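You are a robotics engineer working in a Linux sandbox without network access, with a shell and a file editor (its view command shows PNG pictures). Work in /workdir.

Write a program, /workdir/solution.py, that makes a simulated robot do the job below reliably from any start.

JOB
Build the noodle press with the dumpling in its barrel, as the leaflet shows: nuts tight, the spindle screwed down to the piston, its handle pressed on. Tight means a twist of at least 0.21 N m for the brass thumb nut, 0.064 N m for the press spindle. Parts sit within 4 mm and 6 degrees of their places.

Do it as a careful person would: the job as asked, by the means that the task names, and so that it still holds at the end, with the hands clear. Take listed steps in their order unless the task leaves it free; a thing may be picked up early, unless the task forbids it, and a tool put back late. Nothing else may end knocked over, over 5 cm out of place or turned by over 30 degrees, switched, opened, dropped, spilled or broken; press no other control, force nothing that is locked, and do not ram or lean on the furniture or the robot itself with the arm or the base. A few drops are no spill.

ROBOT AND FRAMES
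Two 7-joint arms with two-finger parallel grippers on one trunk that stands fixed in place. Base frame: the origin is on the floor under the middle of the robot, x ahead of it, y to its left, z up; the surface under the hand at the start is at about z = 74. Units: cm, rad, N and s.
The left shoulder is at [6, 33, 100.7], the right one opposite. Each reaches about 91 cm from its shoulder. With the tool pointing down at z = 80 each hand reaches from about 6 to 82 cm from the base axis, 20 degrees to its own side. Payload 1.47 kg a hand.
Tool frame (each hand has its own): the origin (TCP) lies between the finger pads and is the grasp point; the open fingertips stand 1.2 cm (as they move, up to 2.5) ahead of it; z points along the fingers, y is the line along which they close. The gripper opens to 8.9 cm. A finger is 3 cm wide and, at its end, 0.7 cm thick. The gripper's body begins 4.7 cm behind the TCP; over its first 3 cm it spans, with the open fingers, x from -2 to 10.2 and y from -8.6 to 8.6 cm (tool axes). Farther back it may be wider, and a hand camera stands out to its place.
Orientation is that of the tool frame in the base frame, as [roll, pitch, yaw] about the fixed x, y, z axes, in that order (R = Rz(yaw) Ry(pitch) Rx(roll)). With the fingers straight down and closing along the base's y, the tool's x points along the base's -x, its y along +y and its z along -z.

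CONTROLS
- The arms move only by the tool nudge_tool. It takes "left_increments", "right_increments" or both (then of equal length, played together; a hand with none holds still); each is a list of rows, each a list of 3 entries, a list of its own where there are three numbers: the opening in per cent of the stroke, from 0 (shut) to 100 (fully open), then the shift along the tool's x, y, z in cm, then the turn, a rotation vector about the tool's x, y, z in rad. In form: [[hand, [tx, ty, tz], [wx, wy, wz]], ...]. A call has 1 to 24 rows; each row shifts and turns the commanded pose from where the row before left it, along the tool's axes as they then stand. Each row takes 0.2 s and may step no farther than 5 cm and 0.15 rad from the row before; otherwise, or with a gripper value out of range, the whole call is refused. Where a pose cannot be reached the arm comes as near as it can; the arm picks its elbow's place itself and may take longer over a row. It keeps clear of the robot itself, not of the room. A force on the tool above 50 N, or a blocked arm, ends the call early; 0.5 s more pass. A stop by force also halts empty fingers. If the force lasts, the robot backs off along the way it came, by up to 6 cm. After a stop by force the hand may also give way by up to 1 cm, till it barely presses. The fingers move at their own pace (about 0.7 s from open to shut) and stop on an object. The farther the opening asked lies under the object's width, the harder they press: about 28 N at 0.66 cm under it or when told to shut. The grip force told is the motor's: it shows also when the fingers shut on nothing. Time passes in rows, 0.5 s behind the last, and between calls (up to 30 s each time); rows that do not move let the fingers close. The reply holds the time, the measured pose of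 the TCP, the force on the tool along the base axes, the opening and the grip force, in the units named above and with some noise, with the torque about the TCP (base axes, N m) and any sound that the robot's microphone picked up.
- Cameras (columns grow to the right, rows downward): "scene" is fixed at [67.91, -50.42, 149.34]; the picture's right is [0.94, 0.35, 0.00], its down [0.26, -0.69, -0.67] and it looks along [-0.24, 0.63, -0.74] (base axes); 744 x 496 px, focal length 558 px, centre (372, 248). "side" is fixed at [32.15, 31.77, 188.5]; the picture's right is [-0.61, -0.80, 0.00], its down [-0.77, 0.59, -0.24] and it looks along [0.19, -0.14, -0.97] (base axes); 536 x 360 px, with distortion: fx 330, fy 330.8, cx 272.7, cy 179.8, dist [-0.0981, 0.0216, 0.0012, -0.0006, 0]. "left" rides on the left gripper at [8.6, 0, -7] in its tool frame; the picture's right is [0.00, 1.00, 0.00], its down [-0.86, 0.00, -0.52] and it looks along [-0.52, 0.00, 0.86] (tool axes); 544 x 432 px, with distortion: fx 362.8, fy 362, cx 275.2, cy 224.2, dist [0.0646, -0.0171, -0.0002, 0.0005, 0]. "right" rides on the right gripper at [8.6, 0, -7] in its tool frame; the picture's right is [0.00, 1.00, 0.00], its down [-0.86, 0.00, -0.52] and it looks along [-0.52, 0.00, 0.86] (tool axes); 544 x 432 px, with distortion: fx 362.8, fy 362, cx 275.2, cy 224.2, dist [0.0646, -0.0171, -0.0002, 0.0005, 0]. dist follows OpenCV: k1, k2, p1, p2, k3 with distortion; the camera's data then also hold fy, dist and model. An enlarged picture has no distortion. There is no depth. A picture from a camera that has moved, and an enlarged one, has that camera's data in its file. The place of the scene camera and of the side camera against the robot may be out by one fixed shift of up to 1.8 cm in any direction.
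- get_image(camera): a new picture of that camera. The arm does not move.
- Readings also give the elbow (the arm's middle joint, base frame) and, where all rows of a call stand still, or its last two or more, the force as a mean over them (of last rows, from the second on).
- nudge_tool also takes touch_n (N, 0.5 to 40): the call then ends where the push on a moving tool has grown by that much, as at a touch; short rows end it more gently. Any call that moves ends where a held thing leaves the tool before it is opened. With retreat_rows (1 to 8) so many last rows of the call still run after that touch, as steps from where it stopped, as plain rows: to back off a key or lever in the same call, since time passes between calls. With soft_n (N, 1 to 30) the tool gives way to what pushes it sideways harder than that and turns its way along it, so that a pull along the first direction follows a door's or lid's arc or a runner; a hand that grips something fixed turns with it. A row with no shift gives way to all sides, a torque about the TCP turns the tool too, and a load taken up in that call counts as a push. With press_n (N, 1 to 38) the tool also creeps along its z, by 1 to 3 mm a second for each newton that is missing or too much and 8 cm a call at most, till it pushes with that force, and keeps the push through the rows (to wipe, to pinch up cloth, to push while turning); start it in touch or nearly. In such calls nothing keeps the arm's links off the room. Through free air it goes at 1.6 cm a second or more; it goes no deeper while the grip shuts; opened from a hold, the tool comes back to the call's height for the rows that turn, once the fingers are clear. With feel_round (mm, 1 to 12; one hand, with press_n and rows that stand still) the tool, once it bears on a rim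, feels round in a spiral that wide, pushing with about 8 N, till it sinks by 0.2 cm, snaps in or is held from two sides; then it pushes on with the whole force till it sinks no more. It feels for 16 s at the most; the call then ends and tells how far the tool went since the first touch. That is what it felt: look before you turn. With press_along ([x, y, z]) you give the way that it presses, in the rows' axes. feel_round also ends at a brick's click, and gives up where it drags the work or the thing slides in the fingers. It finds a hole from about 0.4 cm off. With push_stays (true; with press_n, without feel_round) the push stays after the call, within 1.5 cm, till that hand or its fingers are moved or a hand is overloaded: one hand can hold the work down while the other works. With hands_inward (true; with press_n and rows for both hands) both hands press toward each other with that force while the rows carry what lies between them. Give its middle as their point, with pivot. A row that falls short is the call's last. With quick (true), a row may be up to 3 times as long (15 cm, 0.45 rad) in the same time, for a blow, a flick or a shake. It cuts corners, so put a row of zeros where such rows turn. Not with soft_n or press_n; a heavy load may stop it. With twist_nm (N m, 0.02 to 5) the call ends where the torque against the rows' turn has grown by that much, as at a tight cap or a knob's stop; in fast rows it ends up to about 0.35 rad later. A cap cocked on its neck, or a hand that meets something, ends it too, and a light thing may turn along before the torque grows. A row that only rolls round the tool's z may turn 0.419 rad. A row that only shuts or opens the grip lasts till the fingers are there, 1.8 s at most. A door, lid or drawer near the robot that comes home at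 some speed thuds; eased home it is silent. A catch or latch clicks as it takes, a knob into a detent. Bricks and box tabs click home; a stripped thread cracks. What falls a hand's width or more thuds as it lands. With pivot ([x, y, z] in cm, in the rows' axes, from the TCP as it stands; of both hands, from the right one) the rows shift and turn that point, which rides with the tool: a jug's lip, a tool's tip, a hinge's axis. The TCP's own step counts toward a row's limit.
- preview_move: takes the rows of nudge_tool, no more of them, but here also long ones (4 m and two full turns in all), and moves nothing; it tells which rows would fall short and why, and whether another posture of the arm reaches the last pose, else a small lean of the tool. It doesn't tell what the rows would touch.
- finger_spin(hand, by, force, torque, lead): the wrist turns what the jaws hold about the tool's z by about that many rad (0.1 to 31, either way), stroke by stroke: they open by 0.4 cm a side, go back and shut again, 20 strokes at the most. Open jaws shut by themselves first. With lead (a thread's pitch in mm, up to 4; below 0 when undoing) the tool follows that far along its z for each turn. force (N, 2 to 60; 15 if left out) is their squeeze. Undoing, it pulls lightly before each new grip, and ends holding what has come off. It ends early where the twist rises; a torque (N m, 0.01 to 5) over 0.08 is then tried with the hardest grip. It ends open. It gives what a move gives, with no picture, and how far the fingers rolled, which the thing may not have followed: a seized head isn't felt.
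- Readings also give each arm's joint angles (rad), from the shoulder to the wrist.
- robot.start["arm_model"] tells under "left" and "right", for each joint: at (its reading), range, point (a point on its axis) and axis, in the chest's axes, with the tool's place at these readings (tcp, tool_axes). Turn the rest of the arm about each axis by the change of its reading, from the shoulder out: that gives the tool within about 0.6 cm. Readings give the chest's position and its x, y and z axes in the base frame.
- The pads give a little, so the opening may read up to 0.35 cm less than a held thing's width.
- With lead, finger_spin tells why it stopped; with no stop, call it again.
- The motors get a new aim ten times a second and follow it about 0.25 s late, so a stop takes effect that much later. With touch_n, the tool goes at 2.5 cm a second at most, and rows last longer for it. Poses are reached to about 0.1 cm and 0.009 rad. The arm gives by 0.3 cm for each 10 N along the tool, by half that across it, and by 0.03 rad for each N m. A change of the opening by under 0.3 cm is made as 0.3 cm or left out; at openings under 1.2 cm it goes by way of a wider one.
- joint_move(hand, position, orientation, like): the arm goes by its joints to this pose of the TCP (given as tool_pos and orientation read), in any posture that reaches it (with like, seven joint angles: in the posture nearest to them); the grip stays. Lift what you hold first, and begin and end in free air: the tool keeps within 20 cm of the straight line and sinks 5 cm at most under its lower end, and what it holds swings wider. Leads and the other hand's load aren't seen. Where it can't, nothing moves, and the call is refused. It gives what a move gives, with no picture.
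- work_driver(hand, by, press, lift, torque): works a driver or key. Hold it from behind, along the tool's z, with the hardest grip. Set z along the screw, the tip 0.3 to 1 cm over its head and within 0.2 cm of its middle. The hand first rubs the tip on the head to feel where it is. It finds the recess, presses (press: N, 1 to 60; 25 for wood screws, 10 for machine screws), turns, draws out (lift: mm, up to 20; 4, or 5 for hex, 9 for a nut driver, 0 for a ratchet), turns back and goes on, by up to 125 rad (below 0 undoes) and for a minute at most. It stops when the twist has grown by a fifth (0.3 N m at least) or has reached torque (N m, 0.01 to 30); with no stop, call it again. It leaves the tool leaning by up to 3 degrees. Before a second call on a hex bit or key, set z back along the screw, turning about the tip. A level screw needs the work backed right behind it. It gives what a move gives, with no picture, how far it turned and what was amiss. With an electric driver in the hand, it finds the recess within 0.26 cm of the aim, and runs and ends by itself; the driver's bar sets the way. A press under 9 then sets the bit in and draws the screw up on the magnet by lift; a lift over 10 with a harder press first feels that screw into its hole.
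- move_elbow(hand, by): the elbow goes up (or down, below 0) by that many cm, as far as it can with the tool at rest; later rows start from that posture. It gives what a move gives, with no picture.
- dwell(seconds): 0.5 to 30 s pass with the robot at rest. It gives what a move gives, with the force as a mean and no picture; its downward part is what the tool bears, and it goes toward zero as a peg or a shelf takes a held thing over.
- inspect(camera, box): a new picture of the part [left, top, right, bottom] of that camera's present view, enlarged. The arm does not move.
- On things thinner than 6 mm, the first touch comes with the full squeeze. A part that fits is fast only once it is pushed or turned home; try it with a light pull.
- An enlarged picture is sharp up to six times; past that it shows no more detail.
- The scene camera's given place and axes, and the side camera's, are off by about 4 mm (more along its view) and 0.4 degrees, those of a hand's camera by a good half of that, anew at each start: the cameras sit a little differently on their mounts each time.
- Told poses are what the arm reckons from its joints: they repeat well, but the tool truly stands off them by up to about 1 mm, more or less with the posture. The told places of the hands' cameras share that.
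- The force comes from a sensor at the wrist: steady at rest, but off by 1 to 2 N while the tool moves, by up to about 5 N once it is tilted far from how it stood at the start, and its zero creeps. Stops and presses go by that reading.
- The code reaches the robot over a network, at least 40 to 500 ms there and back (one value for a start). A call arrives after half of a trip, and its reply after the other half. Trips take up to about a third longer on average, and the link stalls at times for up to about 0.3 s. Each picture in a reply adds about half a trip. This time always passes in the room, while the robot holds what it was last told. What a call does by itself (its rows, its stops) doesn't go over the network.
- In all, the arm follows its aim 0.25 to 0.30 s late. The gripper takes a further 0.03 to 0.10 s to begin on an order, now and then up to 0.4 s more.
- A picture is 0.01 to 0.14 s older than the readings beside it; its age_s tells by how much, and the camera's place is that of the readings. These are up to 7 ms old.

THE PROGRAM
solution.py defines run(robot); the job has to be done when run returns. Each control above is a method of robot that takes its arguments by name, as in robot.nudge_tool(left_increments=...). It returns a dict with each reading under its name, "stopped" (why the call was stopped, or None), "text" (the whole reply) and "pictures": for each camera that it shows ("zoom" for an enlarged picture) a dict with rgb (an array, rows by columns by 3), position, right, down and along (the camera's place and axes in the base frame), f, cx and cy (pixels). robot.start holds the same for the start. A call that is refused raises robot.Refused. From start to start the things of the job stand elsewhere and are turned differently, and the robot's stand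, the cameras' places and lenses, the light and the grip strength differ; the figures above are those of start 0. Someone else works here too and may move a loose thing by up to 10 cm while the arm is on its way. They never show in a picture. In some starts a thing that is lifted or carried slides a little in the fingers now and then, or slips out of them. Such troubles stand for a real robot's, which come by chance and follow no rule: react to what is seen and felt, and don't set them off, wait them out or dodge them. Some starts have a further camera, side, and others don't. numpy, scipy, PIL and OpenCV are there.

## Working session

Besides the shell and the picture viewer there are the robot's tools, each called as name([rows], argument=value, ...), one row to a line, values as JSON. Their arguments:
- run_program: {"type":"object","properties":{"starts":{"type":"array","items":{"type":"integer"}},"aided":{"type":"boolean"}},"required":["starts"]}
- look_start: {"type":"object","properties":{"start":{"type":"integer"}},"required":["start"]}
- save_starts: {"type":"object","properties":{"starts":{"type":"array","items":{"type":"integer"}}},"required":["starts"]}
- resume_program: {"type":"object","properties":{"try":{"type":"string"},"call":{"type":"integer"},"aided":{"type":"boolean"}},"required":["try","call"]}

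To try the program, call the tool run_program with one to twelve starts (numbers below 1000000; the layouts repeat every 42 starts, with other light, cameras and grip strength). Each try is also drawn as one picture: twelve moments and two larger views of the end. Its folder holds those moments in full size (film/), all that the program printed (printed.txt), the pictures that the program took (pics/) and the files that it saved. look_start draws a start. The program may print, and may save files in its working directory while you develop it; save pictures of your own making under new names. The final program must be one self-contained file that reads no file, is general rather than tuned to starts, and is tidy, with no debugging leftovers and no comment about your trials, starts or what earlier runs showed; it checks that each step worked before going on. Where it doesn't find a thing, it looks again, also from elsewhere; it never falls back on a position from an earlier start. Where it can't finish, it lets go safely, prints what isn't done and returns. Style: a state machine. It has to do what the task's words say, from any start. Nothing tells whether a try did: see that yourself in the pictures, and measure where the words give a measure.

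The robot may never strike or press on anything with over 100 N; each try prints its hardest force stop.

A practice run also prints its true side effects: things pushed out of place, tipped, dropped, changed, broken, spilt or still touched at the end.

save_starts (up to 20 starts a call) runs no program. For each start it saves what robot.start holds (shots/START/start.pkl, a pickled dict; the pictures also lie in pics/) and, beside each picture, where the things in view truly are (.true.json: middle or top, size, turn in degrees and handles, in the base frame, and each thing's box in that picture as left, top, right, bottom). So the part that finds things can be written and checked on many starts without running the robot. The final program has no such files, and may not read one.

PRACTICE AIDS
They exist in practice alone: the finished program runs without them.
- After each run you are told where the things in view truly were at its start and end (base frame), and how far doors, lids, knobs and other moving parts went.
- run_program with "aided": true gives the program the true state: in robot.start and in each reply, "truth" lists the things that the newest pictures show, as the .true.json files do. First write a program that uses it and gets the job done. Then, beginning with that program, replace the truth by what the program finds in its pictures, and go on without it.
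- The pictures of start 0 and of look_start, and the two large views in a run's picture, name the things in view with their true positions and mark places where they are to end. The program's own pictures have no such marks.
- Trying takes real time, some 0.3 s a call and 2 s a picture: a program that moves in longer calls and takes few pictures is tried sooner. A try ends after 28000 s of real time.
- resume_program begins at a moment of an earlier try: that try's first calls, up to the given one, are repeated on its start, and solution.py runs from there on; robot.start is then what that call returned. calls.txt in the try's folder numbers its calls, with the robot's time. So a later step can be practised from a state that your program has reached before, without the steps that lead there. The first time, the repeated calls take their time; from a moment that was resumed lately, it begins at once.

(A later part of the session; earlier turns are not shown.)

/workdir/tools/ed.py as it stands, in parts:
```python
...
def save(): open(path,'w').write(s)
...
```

```bash
cd /workdir; awk '/^CHOOSE leg/{n++} n>=3' runs/072_start0/log.txt | cut -c1-235
```

```text
CHOOSE leg call 86 t 190 
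REACH leg call 86 t 190 right lean 75 facing 57->237 
   #87 [193.1] R nudge 1  p[ 44.14 -58.9  110.04] f[-0.1 -0.1  0.2] t[ 0.01 -0.02  0.  ] w5.47 g0.1 q[-0.36  1.72  0.02] 
   #88 [196.1] L nudge 12  p[ 44.03  59.09 109.88] f[ 0.5 -0.2  0.2] t[0.03 0.07 0.  ] w5.51 g0.1 q[-0.6   1.72  0.03] 
   #89 [201.6] R nudge 24  p[ 65.88 -18.25  93.84] f[0.4 1.3 0.5] t[-0.11  0.05 -0.07] w5.47 g0.1 q[-0.99  2.1  -2.3 ] 
   #90 [201.6] R get_i   p[ 65.88 -18.25  93.84] f[0.4 1.3 0.5] t[-0.11  0.05 -0.07] w5.47 g0.1 q[-0.99  2.1  -2.3 ] 
      TRUE press leg [72.2, -8.5, 84.4] -90.0 0 [74.5, 94.4]
      track leg d[-0.04 -0.05  0.  ] r[0. 0. 0.] -> [72.14 -8.52 74.5 ] yaw 0.0 like 0.45
   #91 [203.1] R nudge 3  p[ 65.74 -18.33  90.67] f[0.7 1.2 0.7] t[-0.13  0.08 -0.02] w5.47 g0.0 q[-0.93  2.1  -2.35] 
   #92 [203.1] R get_i   p[ 65.74 -18.33  90.67] f[0.7 1.2 0.7] t[-0.13  0.08 -0.02] w5.47 g0.0 q[-0.93  2.1  -2.35] 
      TRUE press leg [72.2, -8.5, 84.4] -90.0 0 [74.5, 94.4]
      track leg d[0.02 0.07 0.  ] r[0. 0. 0.] -> [72.16 -8.45 74.5 ] yaw 0.0 like 0.42
GRASP leg call 92 t 203 
   #93 [208.8] R nudge 24 {'touch_n': 7} p[71.7  -9.25 87.92] f[0.8 1.  0.6] t[-0.11  0.07 -0.02] w5.47 g0.0 q[-0.8   1.83 -2.26] 
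   #94 [210.2] R nudge 1  p[71.69 -9.26 87.89] f[0.8 1.2 0.5] t[-0.1   0.04 -0.05] w0.76 g28.0 q[-0.8   1.83 -2.26] 
   #95 [211.9] R nudge 5  p[71.63 -9.29 91.43] f[ 0.6  1.2 -1.3] t[-0.1   0.05 -0.04] w0.76 g28.2 q[-0.85  1.84 -2.21] 
ALIGN leg call 95 t 212 
   #96 [215.3] R nudge 13  p[58.77  9.54 96.07] f[ 0.8  0.9 -0.8] t[-0.17 -0.03  0.13] w0.76 g27.7 q[-0.69  1.14 -2.08] 
   #97 [215.3] R get_i   p[58.77  9.54 96.07] f[ 0.8  0.9 -0.8] t[-0.17 -0.03  0.13] w0.76 g27.7 q[-0.69  1.14 -2.08] 
      TRUE press leg [58.3, 10.5, 92.6] -30.0 0 [82.6, 102.6]
      track foot+ d[ 0.03  0.11 -0.  ] r[0.   0.   0.01] -> [61.14 25.06 74.  ] yaw -0.1 like 0.63
   #98 [221.3] R nudge 24 {'touch_n': 7} p[57.89 18.05 96.06] f[ 0.5  0.5 -1.3] t[-0.07  0.    0.09] w0.76 g28.4 q[-0.66  0.95 -1.96] 
   #99 [224.3] R nudge 12 {'touch_n': 7} p[57.93 17.98 91.43] f[ 0.6  0.5 -1.6] t[-0.04  0.03  0.1 ] w0.76 g27.9 q[-0.62  0.94 -2.02] 
   #100 [224.3] R get_i   p[57.93 17.98 91.43] f[ 0.6  0.5 -1.6] t[-0.04  0.03  0.1 ] w0.76 g27.9 q[-0.62  0.94 -2.02] 
      TRUE press leg [57.5, 18.8, 88.0] -30.0 0 [78.0, 97.9]
SEAT leg call 100 t 224 
   #101 [225.8] R nudge 3 {'touch_n': 7} p[57.94 17.97 91.13] f[ 0.9  0.7 -1.4] t[-0.07  0.02  0.14] w0.76 g27.5 q[-0.62  0.94 -2.02] 
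   #102 [229.6] R nudge 16 {'touch_n': 5} p[57.97 18.05 89.63] f[ 1.4 -0.8 -0.4] t[-0.28 -0.08  0.11] w0.76 g28.0 q[-0.61  0.93 -2.04] 
   #103 [232.5] R nudge 15 {'touch_n': 4} p[57.95 18.04 88.9 ] f[ 1.5 -0.3  0.6] t[-0.17 -0.1   0.11] w0.76 g28.4 q[-0.62  0.93 -2.05] stopped in row 11 (right hand): the force on the tool changed by as much as was asked; the commanded
   #104 [234.3] R nudge 6  p[57.98 18.09 88.9 ] f[ 1.3 -1.   3.2] t[-0.19 -0.05  0.11] w0.76 g28.1 q[-0.61  0.81 -2.02] 
      gap 0.01
HOLD leg call 104 t 234 
CHOOSE plate call 104 t 234 
REACH plate call 104 t 234 left lean 0 facing 210->330 
   #105 [235.4] L nudge 1  p[ 44.05  59.01 109.9 ] f[0.2 0.  0.4] t[0.   0.04 0.01] w3.53 g0.1 q[-0.6   1.72  0.03] 
   #106 [238.3] L nudge 11  p[52.69 71.9  83.08] f[ 0.5 -0.1  0.3] t[0.03 0.07 0.  ] w3.53 g0.1 q[-0.42  1.59 -1.48] 
   #107 [238.3] L get_i   p[52.69 71.9  83.08] f[ 0.5 -0.1  0.3] t[0.03 0.07 0.  ] w3.53 g0.1 q[-0.42  1.59 -1.48] 
      TRUE three-cornered plate [52.4, 68.5, 74.8] -94.0 0 [74.4, 75.2]
      track plate d[ 0.04 -0.04 -0.  ] r[0.   0.   0.05] -> [50.51 68.59 74.4 ] yaw 115.6 like 0.94
   #108 [239.9] L nudge 3  p[52.71 71.86 80.26] f[ 0.7 -0.1  0.2] t[0.02 0.1  0.  ] w3.53 g0.1 q[-0.4   1.6  -1.48] 
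   #109 [239.9] L get_i   p[52.71 71.86 80.26] f[ 0.7 -0.1  0.2] t[0.02 0.1  0.  ] w3.53 g0.1 q[-0.4   1.6  -1.48] 
      TRUE three-cornered plate [52.4, 68.5, 74.8] -94.0 0 [74.4, 75.2]
      track plate d[ 0.02 -0.   -0.  ] r[0.   0.   0.02] -> [50.53 68.59 74.4 ] yaw 115.6 like 0.94
GRASP plate call 109 t 240 
   #110 [242.4] L nudge 8 {'touch_n': 7} p[52.72 71.76 77.05] f[ 0.2 -0.1 -0.2] t[0.01 0.04 0.  ] w3.53 g0.0 q[-0.37  1.62 -1.51] 
   #111 [243.4] L nudge 1  p[52.71 71.76 77.08] f[0.5 1.  0. ] t[ 0.08 -0.07  0.01] w2.47 g28.4 q[-0.37  1.62 -1.51] 
   #112 [245.0] L nudge 5  p[52.74 71.76 80.51] f[ 0.4 -0.1 -4.5] t[ 0.16 -0.02  0.  ] w2.47 g27.8 q[-0.42  1.61 -1.5 ] 
ALIGN plate call 112 t 245 
   #113 [248.7] L nudge 15  p[ 60.59  30.04 104.66] f[ 0.9 -0.1 -4.2] t[0.16 0.05 0.  ] w2.47 g27.3 q[-0.25  1.52 -0.52] 
   #114 [248.7] L get_i   p[ 60.59  30.04 104.66] f[ 0.9 -0.1 -4.2] t[0.16 0.05 0.  ] w2.47 g27.3 q[-0.25  1.52 -0.52] 
      TRUE three-cornered plate [60.3, 26.6, 102.4] -90.0 0 [102.0, 102.8]
      track plate d[-0.05 -0.11  0.02] r[-0.01  0.2  -0.07] -> [ 58.55  26.54 102.02] yaw 119.6 like 0.81
      track foot+ d[-0.11 -0.05 -0.  ] r[ 0.    0.   -0.09] -> [61.03 25.01 74.  ] yaw -0.2 like 0.40
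      fit leg+ d[-0.  0. -0.] r[ 0.  0. -0.] -> [68.23 24.99 75.5 ] top [68.23 24.99 95.4 ] yaw -0.2 like 0.3
   #115 [253.7] L nudge 18 {'touch_n': 7} p[63.1  28.48 99.03] f[ 0.6 -0.3 -4.2] t[0.2 0.  0. ] w2.47 g27.7 q[-0.23  1.55 -0.5 ] 
   #116 [253.7] L get_i   p[63.1  28.48 99.03] f[ 0.6 -0.3 -4.2] t[0.2 0.  0. ] w2.47 g27.7 q[-0.23  1.55 -0.5 ] 
      TRUE three-cornered plate [62.9, 25.1, 96.7] -90.0 0 [96.3, 97.2]
      track plate d[-0.04  0.01 -0.03] r[ 0.   -0.03 -0.03] -> [61.06 24.98 96.33] yaw 120.1 like 0.83
SEAT plate call 116 t 254 
   #117 [255.2] L nudge 3 {'touch_n': 7} p[63.04 28.6  98.58] f[ 0.1 -0.1 -4.1] t[ 0.17 -0.05  0.01] w2.47 g27.6 q[-0.3   1.57 -0.52] 
   #118 [258.8] L nudge 15 {'touch_n': 5} p[63.08 28.59 97.1 ] f[ 0.8  0.1 -4.3] t[0.1  0.01 0.  ] w2.47 g28.6 q[-0.29  1.6  -0.52] 
   #119 [261.9] L nudge 12 {'touch_n': 10} p[63.16 28.53 94.82] f[ 0.2 -0.4 -3.7] t[ 0.19 -0.04 -0.01] w2.47 g28.6 q[-0.29  1.65 -0.52] 
   #120 [264.9] R nudge 6  p[63.03  8.85 91.59] f[0.4 1.  0.3] t[-0.07 -0.01  0.11] w5.51 g0.1 q[-0.58  0.55 -1.92] 
   #121 [270.4] R nudge 24  p[ 47.87 -44.97 106.33] f[-0.1  0.4  0.1] t[-0.06 -0.01 -0.02] w5.51 g0.0 q[-2.21  2.15 -0.83] 
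   #122 [272.6] R nudge 7  p[ 43.9  -58.99 110.19] f[ 0.  -0.5  0.2] t[ 0.07  0.   -0.01] w5.51 g0.1 q[-1.85  1.7  -0.35] 
   #123 [276.6] L nudge 17 {'touch_n': 10} p[63.1  28.64 86.59] f[ 0.5 -0.9 -4.3] t[ 0.21 -0.03  0.  ] w2.47 g28.1 q[-0.27  1.77 -0.54] 
   #124 [279.9] L nudge 16 {'touch_n': 8} p[63.14 28.58 85.88] f[ 0.3 -1.6 -1.9] t[0.02 0.1  0.05] w2.47 g28.1 q[-0.26  1.77 -0.55] stopped in row 13 (left hand): the force on the tool changed by as much as was asked; the commanded pos
      gap -0.00
RELEASE plate call 124 t 280 
   #125 [281.9] L nudge 6  p[63.05 28.63 89.09] f[ 0.5 -0.2 -0.2] t[ 0.03  0.08 -0.01] w3.5 g0.0 q[-0.27  1.75 -0.53] 
CHECK plate call 125 t 282 
   #126 [281.9] L get_i   p[63.05 28.63 89.09] f[ 0.5 -0.2 -0.2] t[ 0.03  0.08 -0.01] w3.5 g0.0 q[-0.27  1.75 -0.53] 
      TRUE three-cornered plate [63.0, 25.1, 83.6] -90.0 0 [83.2, 84.0]
   #127 [284.4] L nudge 7  p[ 62.68  23.27 106.99] f[ 0.7 -0.2 -0.5] t[ 0.01  0.08 -0.02] w3.5 g0.1 q[-0.18  1.59 -0.82] 
   #128 [284.4] L get_i   p[ 62.68  23.27 106.99] f[ 0.7 -0.2 -0.5] t[ 0.01  0.08 -0.02] w3.5 g0.1 q[-0.18  1.59 -0.82] 
      TRUE three-cornered plate [63.0, 25.1, 83.6] -90.0 0 [83.2, 84.0]
      track foot+ d[ 0.1  -0.01 -0.  ] r[0.   0.   0.23] -> [61.13 25.   74.  ] yaw 0.1 like 0.77
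      fit plate d[0.01 0.03 0.03] r[0.14 0.08 0.  ] -> [61.14 25.03 83.23] top [61.14 25.03 84.03] yaw 0.0 like 0.86
FINISH cup call 128 t 284 
   #129 [288.9] L nudge 15  p[ 43.82  58.93 110.06] f[0.3 0.  0.1] t[0.01 0.04 0.  ] w3.5 g0.0 q[-0.49  1.73  0.03] 
```

```bash
cd /workdir; awk '/^CHOOSE leg/{n++} n>=3' runs/072_start7/log.txt | cut -c1-175 | sed 's/stopped in row/stop/' | head -48; grep -n "^[A-Z]" runs/072_start7/log.txt | tail -24; ls runs/072_start0/pics | tail -22 | grep png
```

```text
CHOOSE leg call 86 t 181 
REACH leg call 86 t 181 right lean 75 facing 66->246 
   #87 [184.0] R nudge 1  p[ 44.08 -59.02 109.99] f[-0.2  0.3  0.2] t[-0.04 -0.04  0.  ] w5.47 g0.0 q[-0.34  1.72  0.01] 
   #88 [188.0] L nudge 17  p[ 43.87  58.98 109.97] f[ 0.6 -0.2 -0.6] t[ 0.02  0.09 -0.01] w5.47 g0.1 q[-0.11  1.73  0.01] 
   #89 [193.4] R nudge 24  p[ 57.66 -24.05  93.7 ] f[-0.1  0.1  0.8] t[-0.11  0.04 -0.02] w5.47 g0.0 q[-1.69  2.31 -2.03] 
   #90 [193.4] R get_i   p[ 57.66 -24.05  93.7 ] f[-0.1  0.1  0.8] t[-0.11  0.04 -0.02] w5.47 g0.0 q[-1.69  2.31 -2.03] 
      TRUE press leg [62.2, -13.5, 84.4] -90.0 0 [74.5, 94.4]
      track leg d[ 0.1 -0.   0. ] r[0. 0. 0.] -> [ 62.33 -13.31  74.5 ] yaw 0.8 like 0.49
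   #91 [194.8] R nudge 3  p[ 57.7  -24.02  90.76] f[0.1 0.2 0.8] t[-0.11  0.05 -0.01] w5.47 g0.0 q[-1.75  2.31 -2.09] 
   #92 [194.8] R get_i   p[ 57.7  -24.02  90.76] f[0.1 0.2 0.8] t[-0.11  0.05 -0.01] w5.47 g0.0 q[-1.75  2.31 -2.09] 
      TRUE press leg [62.2, -13.5, 84.4] -90.0 0 [74.5, 94.4]
      track leg d[-0.01  0.08  0.  ] r[0. 0. 0.] -> [ 62.33 -13.23  74.5 ] yaw 0.8 like 0.47
GRASP leg call 92 t 195 
   #93 [200.4] R nudge 24 {'touch_n': 7} p[ 61.99 -14.19  87.86] f[-0.1  0.1  0.7] t[-0.1   0.03 -0.03] w5.47 g0.1 q[-1.79  2.17 -2.13] 
   #94 [201.6] R nudge 1  p[ 61.98 -14.17  87.85] f[0.1 0.1 1. ] t[-0.12  0.03  0.  ] w0.76 g28.3 q[-1.79  2.17 -2.13] 
   #95 [203.1] R nudge 5  p[ 61.95 -14.15  91.43] f[-0.1  0.3 -1.1] t[-0.1   0.02 -0.04] w0.76 g28.1 q[-1.73  2.19 -2.06] 
ALIGN leg call 95 t 203 
   #96 [206.1] R nudge 11  p[57.63 10.21 99.02] f[-0.3  0.3 -0.8] t[-0.1  -0.09 -0.01] w0.76 g27.5 q[-1.98  0.91 -1.68] 
   #97 [206.1] R get_i   p[57.63 10.21 99.02] f[-0.3  0.3 -0.8] t[-0.1  -0.09 -0.01] w0.76 g27.5 q[-1.98  0.91 -1.68] 
      TRUE press leg [57.3, 10.8, 93.8] -33.0 1 [83.8, 103.7]
      track foot+ d[-0.05  0.34 -0.  ] r[0.   0.   0.88] -> [51.18 20.24 74.  ] yaw 0.9 like 0.61
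   #98 [212.0] R nudge 24 {'touch_n': 7} p[49.37 12.83 96.74] f[-0.1  0.3 -0.9] t[-0.1  -0.08  0.01] w0.76 g27.9 q[-1.94  1.44 -1.76] 
   #99 [215.8] R nudge 16 {'touch_n': 7} p[48.27 13.16 91.54] f[-1.3  0.7  1.5] t[0.02 0.07 0.09] w0.76 g27.6 q[-1.98  1.49 -1.83] 
   #100 [215.8] R get_i   p[48.27 13.16 91.54] f[-1.3  0.7  1.5] t[0.02 0.07 0.09] w0.76 g27.6 q[-1.98  1.49 -1.83] 
      TRUE press leg [47.7, 13.7, 86.3] -32.0 1 [76.3, 96.3]
SEAT leg call 100 t 216 
   #101 [217.1] R nudge 3 {'touch_n': 7} p[48.34 13.14 91.09] f[-1.9  0.7  2.6] t[-0.03  0.15  0.06] w0.76 g27.8 q[-1.98  1.48 -1.83] 
   #102 [218.6] R nudge 16 {'touch_n': 5} p[48.33 13.13 90.76] f[-0.5  0.6 -1.6] t[-0.09  0.06  0.08] w0.76 g27.4 q[-1.98  1.49 -1.84] stop 5 (right hand): the force
   #103 [223.6] R nudge 22 {'press_n': 2.5} p[48.25 12.97 90.74] f[-0.9 -0.6  0.9] t[-0.25  0.1   0.04] w0.76 g28.1 q[-1.93  1.7  -1.83] 
   #104 [225.2] R nudge 4 {'touch_n': 7} p[48.19 13.11 90.97] f[-0.7  0.1 -0.5] t[-0.15  0.03  0.03] w0.76 g27.8 q[-1.95  1.5  -1.82] 
   #105 [226.9] R nudge 15 {'touch_n': 5} p[48.17 13.09 90.73] f[-0.7  0.5  1.5] t[-0.11 -0.02  0.02] w0.76 g27.5 q[-1.95  1.5  -1.82] stop 6 (right hand): the force
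   #106 [231.9] R nudge 22 {'press_n': 2.5} p[48.09 12.97 90.71] f[-0.5  0.4  0.9] t[-0.13  0.03  0.05] w0.76 g27.8 q[-1.9   1.69 -1.81] 
   #107 [233.4] R nudge 3 {'touch_n': 7} p[48.31 13.26 91.  ] f[-2.3  0.1  0. ] t[-0.13  0.28  0.05] w0.76 g27.9 q[-1.93  1.49 -1.78] 
   #108 [235.6] R nudge 15 {'touch_n': 5} p[48.3  13.26 90.71] f[-2.2 -0.2  0.9] t[-0.13  0.16  0.  ] w0.76 g28.0 q[-1.93  1.48 -1.78] stop 8 (right hand): the force
   #109 [240.5] R nudge 22 {'press_n': 2.5} p[48.33 13.13 90.73] f[-2.  -1.3  0.3] t[-0.33  0.25  0.07] w0.76 g27.7 q[-1.89  1.68 -1.77] 
   #110 [242.1] R nudge 4 {'touch_n': 7} p[48.15 13.27 90.97] f[-1.7 -1.3 -0.1] t[-0.34  0.19  0.04] w0.76 g27.6 q[-1.9   1.5  -1.77] 
   #111 [244.2] R nudge 15 {'touch_n': 5} p[48.13 13.28 90.71] f[-1.6 -0.9  0.4] t[-0.23  0.2   0.07] w0.76 g28.1 q[-1.9   1.5  -1.78] stop 8 (right hand): the force
   #112 [249.2] R nudge 22 {'press_n': 2.5} p[48.14 13.14 90.7 ] f[-1.5 -2.5  0.8] t[-0.46  0.2   0.1 ] w0.76 g27.8 q[-1.86  1.7  -1.76] 
   #113 [250.8] R nudge 4 {'touch_n': 7} p[48.15 13.12 90.96] f[-1.9  0.9 -0.6] t[-0.04  0.23  0.07] w0.76 g27.8 q[-1.88  1.5  -1.76] 
   #114 [253.0] R nudge 15 {'touch_n': 5} p[48.17 13.13 90.7 ] f[-2.3  0.5  0.3] t[-0.13  0.24  0.03] w0.76 g28.3 q[-1.88  1.5  -1.76] stop 8 (right hand): the force
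   #115 [258.0] R nudge 22 {'press_n': 2.5} p[48.19 12.99 90.71] f[-1.7 -0.6  0.9] t[-0.32  0.16  0.02] w0.76 g28.0 q[-1.85  1.69 -1.74] 
   #116 [259.4] R nudge 3 {'touch_n': 7} p[48.26 13.3  91.15] f[-1.8 -0.9  0.3] t[-0.31  0.17  0.06] w0.76 g28.0 q[-1.86  1.5  -1.73] 
   #117 [261.6] R nudge 17 {'touch_n': 5} p[48.25 13.28 90.72] f[-1.4 -1.2  0.5] t[-0.28  0.15  0.04] w0.76 g27.8 q[-1.86  1.49 -1.73] stop 8 (right hand): the force
   #118 [266.6] R nudge 22 {'press_n': 2.5} p[48.23 13.14 90.7 ] f[-2.4 -2.4  1. ] t[-0.49  0.31  0.09] w0.79 g28.1 q[-1.83  1.69 -1.71] 
   #119 [268.9] R nudge 4 {'touch_n': 7} p[48.17 13.25 91.08] f[-1.6 -0.3 -1.5] t[-0.18  0.18  0.04] w0.76 g28.1 q[-1.84  1.5  -1.71] 
   #120 [271.2] R nudge 16 {'touch_n': 5} p[48.14 13.2  90.71] f[-1.7  0.   0.8] t[-0.14  0.22  0.06] w0.76 g28.1 q[-1.84  1.51 -1.72] stop 8 (right hand): the force
   #121 [276.2] R nudge 22 {'press_n': 2.5} p[48.04 13.11 90.7 ] f[-1.2 -0.6  0.9] t[-0.27  0.1   0.05] w0.76 g28.1 q[-1.81  1.7  -1.69] 
   #122 [277.8] R nudge 4 {'touch_n': 7} p[48.18 12.95 91.  ] f[ 0.2  0.9 -0.7] t[-0.02 -0.05  0.04] w0.76 g28.2 q[-1.82  1.51 -1.7 ] 
174:CHOOSE leg call 86 t 181 
175:REACH leg call 86 t 181 right lean 75 facing 66->246 
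186:GRASP leg call 92 t 195 
190:ALIGN leg call 95 t 203 
199:SEAT leg call 100 t 216 
251:TROUBLE it does not go in
252:RECOVER leg call 151 t 364 
254:GAUGE leg call 152 t 365 
259:ALIGN leg call 156 t 376 
268:SEAT leg call 161 t 385 
293:TROUBLE it does not go in
294:RECOVER leg call 185 t 455 
296:GAUGE leg call 186 t 456 
301:ALIGN leg call 190 t 467 
310:SEAT leg call 195 t 477 
327:HOLD leg call 210 t 519 
328:CHOOSE plate call 210 t 519 
329:REACH plate call 210 t 519 left lean 0 facing 330->330 
339:GRASP plate call 215 t 524 
343:ALIGN plate call 218 t 529 
354:SEAT plate call 222 t 538 
365:RELEASE plate call 231 t 563 
367:CHECK plate call 232 t 565 
375:FINISH cup call 235 t 568 
110_left.png
115_right.png
117_right.png
123_right.png
127_right.png
135_left.png
137_left.png
143_left.png
145_left.png
157_left.png
159_left.png
```

```bash
cd /workdir; cat tools/mont.py | head -30; ls runs/072_start7/pics | grep png | tail -22 | tr '\n' ' '; awk '/^RECOVER/{n++} n>=1' runs/072_start7/log.txt | cut -c1-175 | sed 's/stopped in row/stop/' | grep -v "press_n\|touch_n': 7} p.*q" | head -80
```

```text
import sys
from PIL import Image, ImageDraw
def mont(files,out,cols,w=None,labels=None):
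    ims=[Image.open(f).convert('RGB') if isinstance(f,str) else f for f in files]
    if w is None: w=ims[0].width
    ims=[i.resize((w,int(i.height*w/i.width)),Image.LANCZOS) for i in ims]
    h=max(i.height for i in ims)
    rows=(len(ims)+cols-1)//cols
    M=Image.new('RGB',(cols*w,rows*h))
    for k,i in enumerate(ims):
        if labels: ImageDraw.Draw(i).text((3,3),str(labels[k]),fill=(255,0,255))
        M.paste(i,((k%cols)*w,(k//cols)*h))
    M.save(out)
if __name__=='__main__':
    mont(sys.argv[4:],sys.argv[1],int(sys.argv[2]),int(sys.argv[3]),[ '/'.join(s.split('/')[-3:]) for s in sys.argv[4:]])
083_left.png 086_left.png 089_left.png 091_left.png 097_left.png 100_left.png 107_left.png 109_left.png 114_right.png 116_right.png 122_right.png 126_right.png 194_right.png 197_right.png 232_right.png 235_right.png 255_left.png 257_left.png 262_left.png 264_left.png 276_left.png 278_left.png RECOVER leg call 151 t 364 
   #152 [365.4] R nudge 5  p[47.85 13.01 94.  ] f[ 0.3  0.5 -0.5] t[-0.16 -0.07  0.07] w0.76 g27.4 q[-1.68  1.72 -1.5 ] 
GAUGE leg call 152 t 365 
   #153 [366.8] R nudge 4  p[50.91 11.73 93.99] f[ 0.   0.5 -0.7] t[-0.13 -0.1   0.03] w0.76 g27.9 q[-1.68  1.38 -1.55] 
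   #154 [372.2] R nudge 24 {'touch_n': 5} p[50.89 11.8  91.2 ] f[ 0.2  0.4 -0.6] t[-0.13 -0.09  0.05] w0.76 g27.6 q[-1.7   1.38 -1.59] 
   #155 [374.6] R nudge 24 {'touch_n': 5} p[50.88 11.82 90.68] f[0.2 0.3 0.9] t[-0.12 -0.06  0.06] w0.76 g28.0 q[-1.71  1.38 -1.59] stop 9 (right hand): the force on
   #156 [375.6] R nudge 2  p[50.87 11.74 95.82] f[ 0.   0.6 -0.9] t[-0.13 -0.08  0.05] w0.76 g27.4 q[-1.65  1.38 -1.52] 
ALIGN leg call 156 t 376 
   #157 [377.0] R nudge 4  p[52.83  7.02 98.05] f[ 0.2  0.4 -0.7] t[-0.13 -0.09  0.04] w0.76 g27.8 q[-1.62  1.37 -1.52] 
   #158 [377.0] R get_i   p[52.83  7.02 98.05] f[ 0.2  0.4 -0.7] t[-0.13 -0.09  0.04] w0.76 g27.8 q[-1.62  1.37 -1.52] 
      TRUE press leg [52.4, 7.5, 92.7] -22.0 1 [82.8, 102.7]
      track foot+ d[ 0.14 -0.08  0.  ] r[0.   0.   0.05] -> [51.32 20.17 74.  ] yaw 0.9 like 0.60
   #161 [385.2] R get_i   p[48.42 13.19 93.38] f[ 0.2  0.4 -0.7] t[-0.12 -0.08  0.05] w0.76 g27.8 q[-1.67  1.5  -1.53] 
      TRUE press leg [48.1, 13.6, 88.0] -22.0 0 [78.1, 98.0]
SEAT leg call 161 t 385 
   #163 [390.0] R nudge 15 {'touch_n': 5} p[47.74 12.88 92.47] f[0.  0.2 1.3] t[-0.17  0.03  0.01] w0.76 g28.0 q[-1.78  2.27 -1.28] stop 10 (right hand): the force o
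   #166 [397.8] R nudge 14 {'touch_n': 5} p[48.09 13.03 92.46] f[0.  0.5 1.2] t[-0.16 -0.05  0.01] w0.76 g28.0 q[-1.71  1.98 -1.4 ] stop 9 (right hand): the force on
   #169 [407.1] R nudge 15 {'touch_n': 5} p[47.56 12.73 92.46] f[0.  0.2 1.3] t[-0.19  0.02 -0.01] w0.76 g28.0 q[-1.79  2.27 -1.24] stop 10 (right hand): the force o
   #172 [415.1] R nudge 15 {'touch_n': 5} p[48.04 12.76 92.45] f[0.3 0.5 1. ] t[-0.14 -0.02  0.06] w0.76 g27.7 q[-1.7   1.98 -1.37] stop 10 (right hand): the force o
   #175 [424.1] R nudge 15 {'touch_n': 5} p[47.85 13.01 92.46] f[0.2 0.4 1. ] t[-0.13  0.    0.01] w0.76 g27.9 q[-1.8   2.26 -1.19] stop 9 (right hand): the force on
   #178 [431.8] R nudge 15 {'touch_n': 5} p[48.25 12.96 92.45] f[0.  0.6 1.1] t[-0.17 -0.06  0.01] w0.76 g27.8 q[-1.7   1.97 -1.34] stop 10 (right hand): the force o
   #181 [441.4] R nudge 15 {'touch_n': 5} p[47.65 13.11 92.31] f[0.6 0.8 1.1] t[-0.1  -0.06  0.  ] w0.76 g27.6 q[-1.81  2.26 -1.15] stop 12 (right hand): the force o
   #184 [449.7] R nudge 15 {'touch_n': 5} p[47.93 13.2  92.23] f[-0.1  1.3  1.3] t[-0.07  0.01  0.02] w0.76 g28.1 q[-1.7   1.97 -1.31] stop 11 (right hand): the forc
TROUBLE it does not go in
RECOVER leg call 185 t 455 
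   #186 [456.3] R nudge 5  p[47.86 13.12 95.96] f[-0.1  0.9 -0.7] t[-0.15 -0.03 -0.01] w0.76 g28.2 q[-1.68  2.1  -1.19] 
GAUGE leg call 186 t 456 
   #187 [458.3] R nudge 6  p[51.01 11.65 94.  ] f[ 0.3  0.9 -0.8] t[-0.12 -0.08  0.09] w0.76 g28.1 q[-1.6   1.38 -1.49] 
   #188 [463.6] R nudge 24 {'touch_n': 5} p[51.02 11.61 91.24] f[ 0.2  0.7 -0.6] t[-0.14 -0.08  0.07] w0.76 g27.4 q[-1.62  1.37 -1.52] 
   #189 [466.2] R nudge 24 {'touch_n': 5} p[51.03 11.63 90.66] f[0.1 1.  1.1] t[-0.13 -0.07  0.09] w0.76 g27.9 q[-1.63  1.37 -1.53] stop 10 (right hand): the force o
   #190 [467.2] R nudge 2  p[50.99 11.63 95.89] f[ 0.2  0.4 -0.8] t[-0.11 -0.08  0.03] w0.76 g28.9 q[-1.58  1.38 -1.46] 
ALIGN leg call 190 t 467 
   #191 [468.8] R nudge 4  p[53.05  6.91 97.93] f[ 0.3  0.6 -0.7] t[-0.12 -0.07  0.07] w0.76 g28.0 q[-1.55  1.34 -1.46] 
   #192 [468.8] R get_i   p[53.05  6.91 97.93] f[ 0.3  0.6 -0.7] t[-0.12 -0.07  0.07] w0.76 g28.0 q[-1.55  1.34 -1.46] 
      TRUE press leg [52.7, 7.4, 92.6] -21.0 1 [82.6, 102.6]
      track foot+ d[-0.01 -0.02 -0.  ] r[ 0.    0.   -0.05] -> [51.31 20.15 74.  ] yaw 0.9 like 0.60
   #195 [477.2] R get_i   p[48.35 13.21 93.37] f[ 0.4  0.6 -0.6] t[-0.14 -0.08  0.1 ] w0.76 g27.3 q[-1.6   1.49 -1.47] 
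      TRUE press leg [47.9, 13.7, 88.1] -21.0 1 [78.1, 98.0]
SEAT leg call 195 t 477 
   #197 [481.2] R nudge 15 {'touch_n': 5} p[48.37 13.1  92.45] f[0.2 0.6 1.1] t[-0.12 -0.07  0.07] w0.76 g28.5 q[-1.61  1.49 -1.48] stop 10 (right hand): the force o
   #200 [490.3] R nudge 15 {'touch_n': 5} p[48.34 12.93 92.47] f[0.1 0.6 1.1] t[-0.11 -0.06  0.05] w0.76 g28.1 q[-1.61  1.49 -1.48] stop 9 (right hand): the force on
   #203 [499.4] R nudge 16 {'touch_n': 5} p[48.55 13.16 92.45] f[0.4 0.7 1. ] t[-0.09 -0.04  0.09] w0.76 g27.1 q[-1.61  1.48 -1.48] stop 10 (right hand): the force o
   #206 [508.9] R nudge 16 {'touch_n': 5} p[48.2  13.21 92.2 ] f[-0.7  0.5  1.1] t[-0.21  0.11  0.11] w0.76 g28.0 q[-1.61  1.49 -1.48] stop 12 (right hand): the forc
   #208 [514.9] R nudge 2 {'touch_n': 10} p[48.16 13.13 91.42] f[-0.8  0.5 -0.2] t[-0.2   0.09  0.08] w0.76 g27.8 q[-1.64  1.69 -1.42] 
   #209 [517.3] R nudge 15 {'touch_n': 4} p[48.15 13.14 90.75] f[-1.   0.6  1.5] t[-0.18  0.07  0.04] w0.76 g27.8 q[-1.64  1.69 -1.43] stop 9 (right hand): the force
   #210 [519.1] R nudge 6  p[48.12 13.15 90.75] f[-1.8  1.   4. ] t[-0.19  0.22  0.18] w0.76 g28.0 q[-1.64  1.62 -1.46] 
      gap -0.00
HOLD leg call 210 t 519 
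CHOOSE plate call 210 t 519 
REACH plate call 210 t 519 left lean 0 facing 330->330 
   #211 [520.1] L nudge 1  p[ 43.87  58.95 109.98] f[ 0.3 -0.5 -0.5] t[ 0.07  0.03 -0.01] w3.47 g0.0 q[-0.11  1.73  0.01] 
   #212 [522.9] L nudge 11  p[42.23 63.81 83.13] f[ 0.4 -0.2 -0.4] t[0.03 0.04 0.  ] w3.47 g0.0 q[-0.16  2.2  -1.27] 
   #213 [522.9] L get_i   p[42.23 63.81 83.13] f[ 0.4 -0.2 -0.4] t[0.03 0.04 0.  ] w3.47 g0.0 q[-0.16  2.2  -1.27] 
      TRUE three-cornered plate [42.0, 60.5, 74.8] -90.0 0 [74.4, 75.2]
      track plate d[-0.05 -0.   -0.  ] r[ 0.    0.   -0.06] -> [40.23 60.42 74.4 ] yaw -0.0 like 0.94
   #214 [524.4] L nudge 3  p[42.23 63.82 80.19] f[ 0.2 -0.4 -0.4] t[ 0.06  0.01 -0.01] w3.47 g0.0 q[-0.15  2.21 -1.28] 
   #215 [524.4] L get_i   p[42.23 63.82 80.19] f[ 0.2 -0.4 -0.4] t[ 0.06  0.01 -0.01] w3.47 g0.0 q[-0.15  2.21 -1.28] 
      TRUE three-cornered plate [42.0, 60.5, 74.8] -90.0 0 [74.4, 75.2]
      track plate d[-0.02 -0.01 -0.  ] r[0. 0. 0.] -> [40.21 60.41 74.4 ] yaw -0.0 like 0.94
GRASP plate call 215 t 524 
   #217 [527.7] L nudge 1  p[42.14 63.85 77.03] f[ 0.8 -1.3 -0.3] t[0.06 0.15 0.04] w2.48 g28.0 q[-0.15  2.22 -1.29] 
   #218 [529.3] L nudge 5  p[42.18 63.85 80.59] f[ 0.   0.  -4.4] t[ 0.14 -0.1   0.  ] w2.48 g27.8 q[-0.16  2.22 -1.27] 
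ALIGN plate call 218 t 529 
   #219 [533.0] L nudge 15  p[ 50.65  25.11 104.59] f[ 0.  -0.2 -4.9] t[ 0.17 -0.1   0.  ] w2.48 g27.8 q[ 0.27  1.91 -0.36] 
   #220 [533.0] L get_i   p[ 50.65  25.11 104.59] f[ 0.  -0.2 -4.9] t[ 0.17 -0.1   0.  ] w2.48 g27.8 q[ 0.27  1.91 -0.36] 
      TRUE three-cornered plate [50.5, 21.8, 102.0] -89.0 3 [101.0, 103.0]
      track plate d[-0.01 -0.   -0.39] r[-0.82 -1.78 -0.12] -> [ 48.75  21.65 101.59] yaw 0.4 like 0.61
      track foot+ d[-0.03 -0.25 -0.  ] r[0.   0.   0.14] -> [51.28 19.9  74.  ] yaw 1.0 like 0.40
      fit leg+ d[ 0. -0. -0.] r[0. 0. 0.] -> [58.48 20.02 75.5 ] top [58.48 20.02 95.4 ] yaw 1.0 like 0.34
   #222 [537.9] L get_i   p[53.2  23.39 99.23] f[ 0.7 -0.5 -4.7] t[0.22 0.01 0.  ] w2.48 g27.7 q[ 0.3   1.9  -0.27] 
      TRUE three-cornered plate [53.0, 20.1, 96.6] -88.0 4 [95.7, 97.6]
      track plate d[-0.03 -0.02 -0.03] r[ 0.17  0.05 -0.11] -> [51.25 19.93 96.2 ] yaw 1.4 like 0.74
SEAT plate call 222 t 538 
   #224 [543.2] L nudge 16 {'touch_n': 5} p[53.19 23.3  97.47] f[ 0.8 -1.4 -3.9] t[0.08 0.   0.08] w2.48 g27.6 q[ 0.3   1.94 -0.28] 
   #225 [544.3] L nudge 3 {'touch_n': 10} p[53.18 23.34 96.9 ] f[ 0.7 -1.6 -4.3] t[ 0.1  -0.04  0.09] w2.48 g27.7 q[ 0.3   1.96 -0.28] 
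   #226 [547.4] R nudge 6  p[53.82  4.03 93.41] f[0.  1.1 0.9] t[-0.15 -0.08  0.08] w5.53 g0.1 q[-1.59  1.5  -1.49] 
   #227 [552.9] R nudge 24  p[ 45.89 -46.02 106.38] f[0.  0.9 0.6] t[-0.13  0.02 -0.04] w5.53 g0.1 q[-0.76  2.23  0.07] 
   #228 [554.9] R nudge 7  p[ 43.85 -59.04 109.72] f[0.1 1.  0.4] t[-0.13  0.02 -0.01] w5.53 g0.0 q[-1.12  1.74  0.12] 
   #229 [555.7] R nudge 1  p[ 44.02 -58.99 109.93] f[-0.3  0.8  0.7] t[-0.13 -0.04 -0.01] w5.53 g0.0 q[-1.13  1.72  0.1 ] 
   #230 [560.2] L nudge 20 {'touch_n': 10} p[53.33 23.33 86.83] f[ 0.1  0.  -4.6] t[ 0.16 -0.02 -0.04] w2.48 g27.8 q[ 0.28  2.1  -0.24] 
```

```bash
cd /workdir; python3 - <<'EOF'
from PIL import Image
fs=['072_start0/pics/117_right.png','072_start0/pics/123_right.png','072_start0/pics/127_right.png','072_start0/pics/143_left.png','072_start0/pics/145_left.png']
import glob
r=sorted(glob.glob('runs/072_start7/pics/*_right.png'))
print(r[-8:])
ims=[Image.open('runs/'+f) for f in fs]+[Image.open(r[-5])]
W,H=ims[0].size; M=Image.new('RGB',(3*W,2*H))
for k,i in enumerate(ims): M.paste(i,(k%3*W,k//3*H))
M.save('/tmp/o.png')
EOF
```

```text
['runs/072_start7/pics/114_right.png', 'runs/072_start7/pics/116_right.png', 'runs/072_start7/pics/122_right.png', 'runs/072_start7/pics/126_right.png', 'runs/072_start7/pics/194_right.png', 'runs/072_start7/pics/197_right.png', 'runs/072_start7/pics/232_right.png', 'runs/072_start7/pics/235_right.png']
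```

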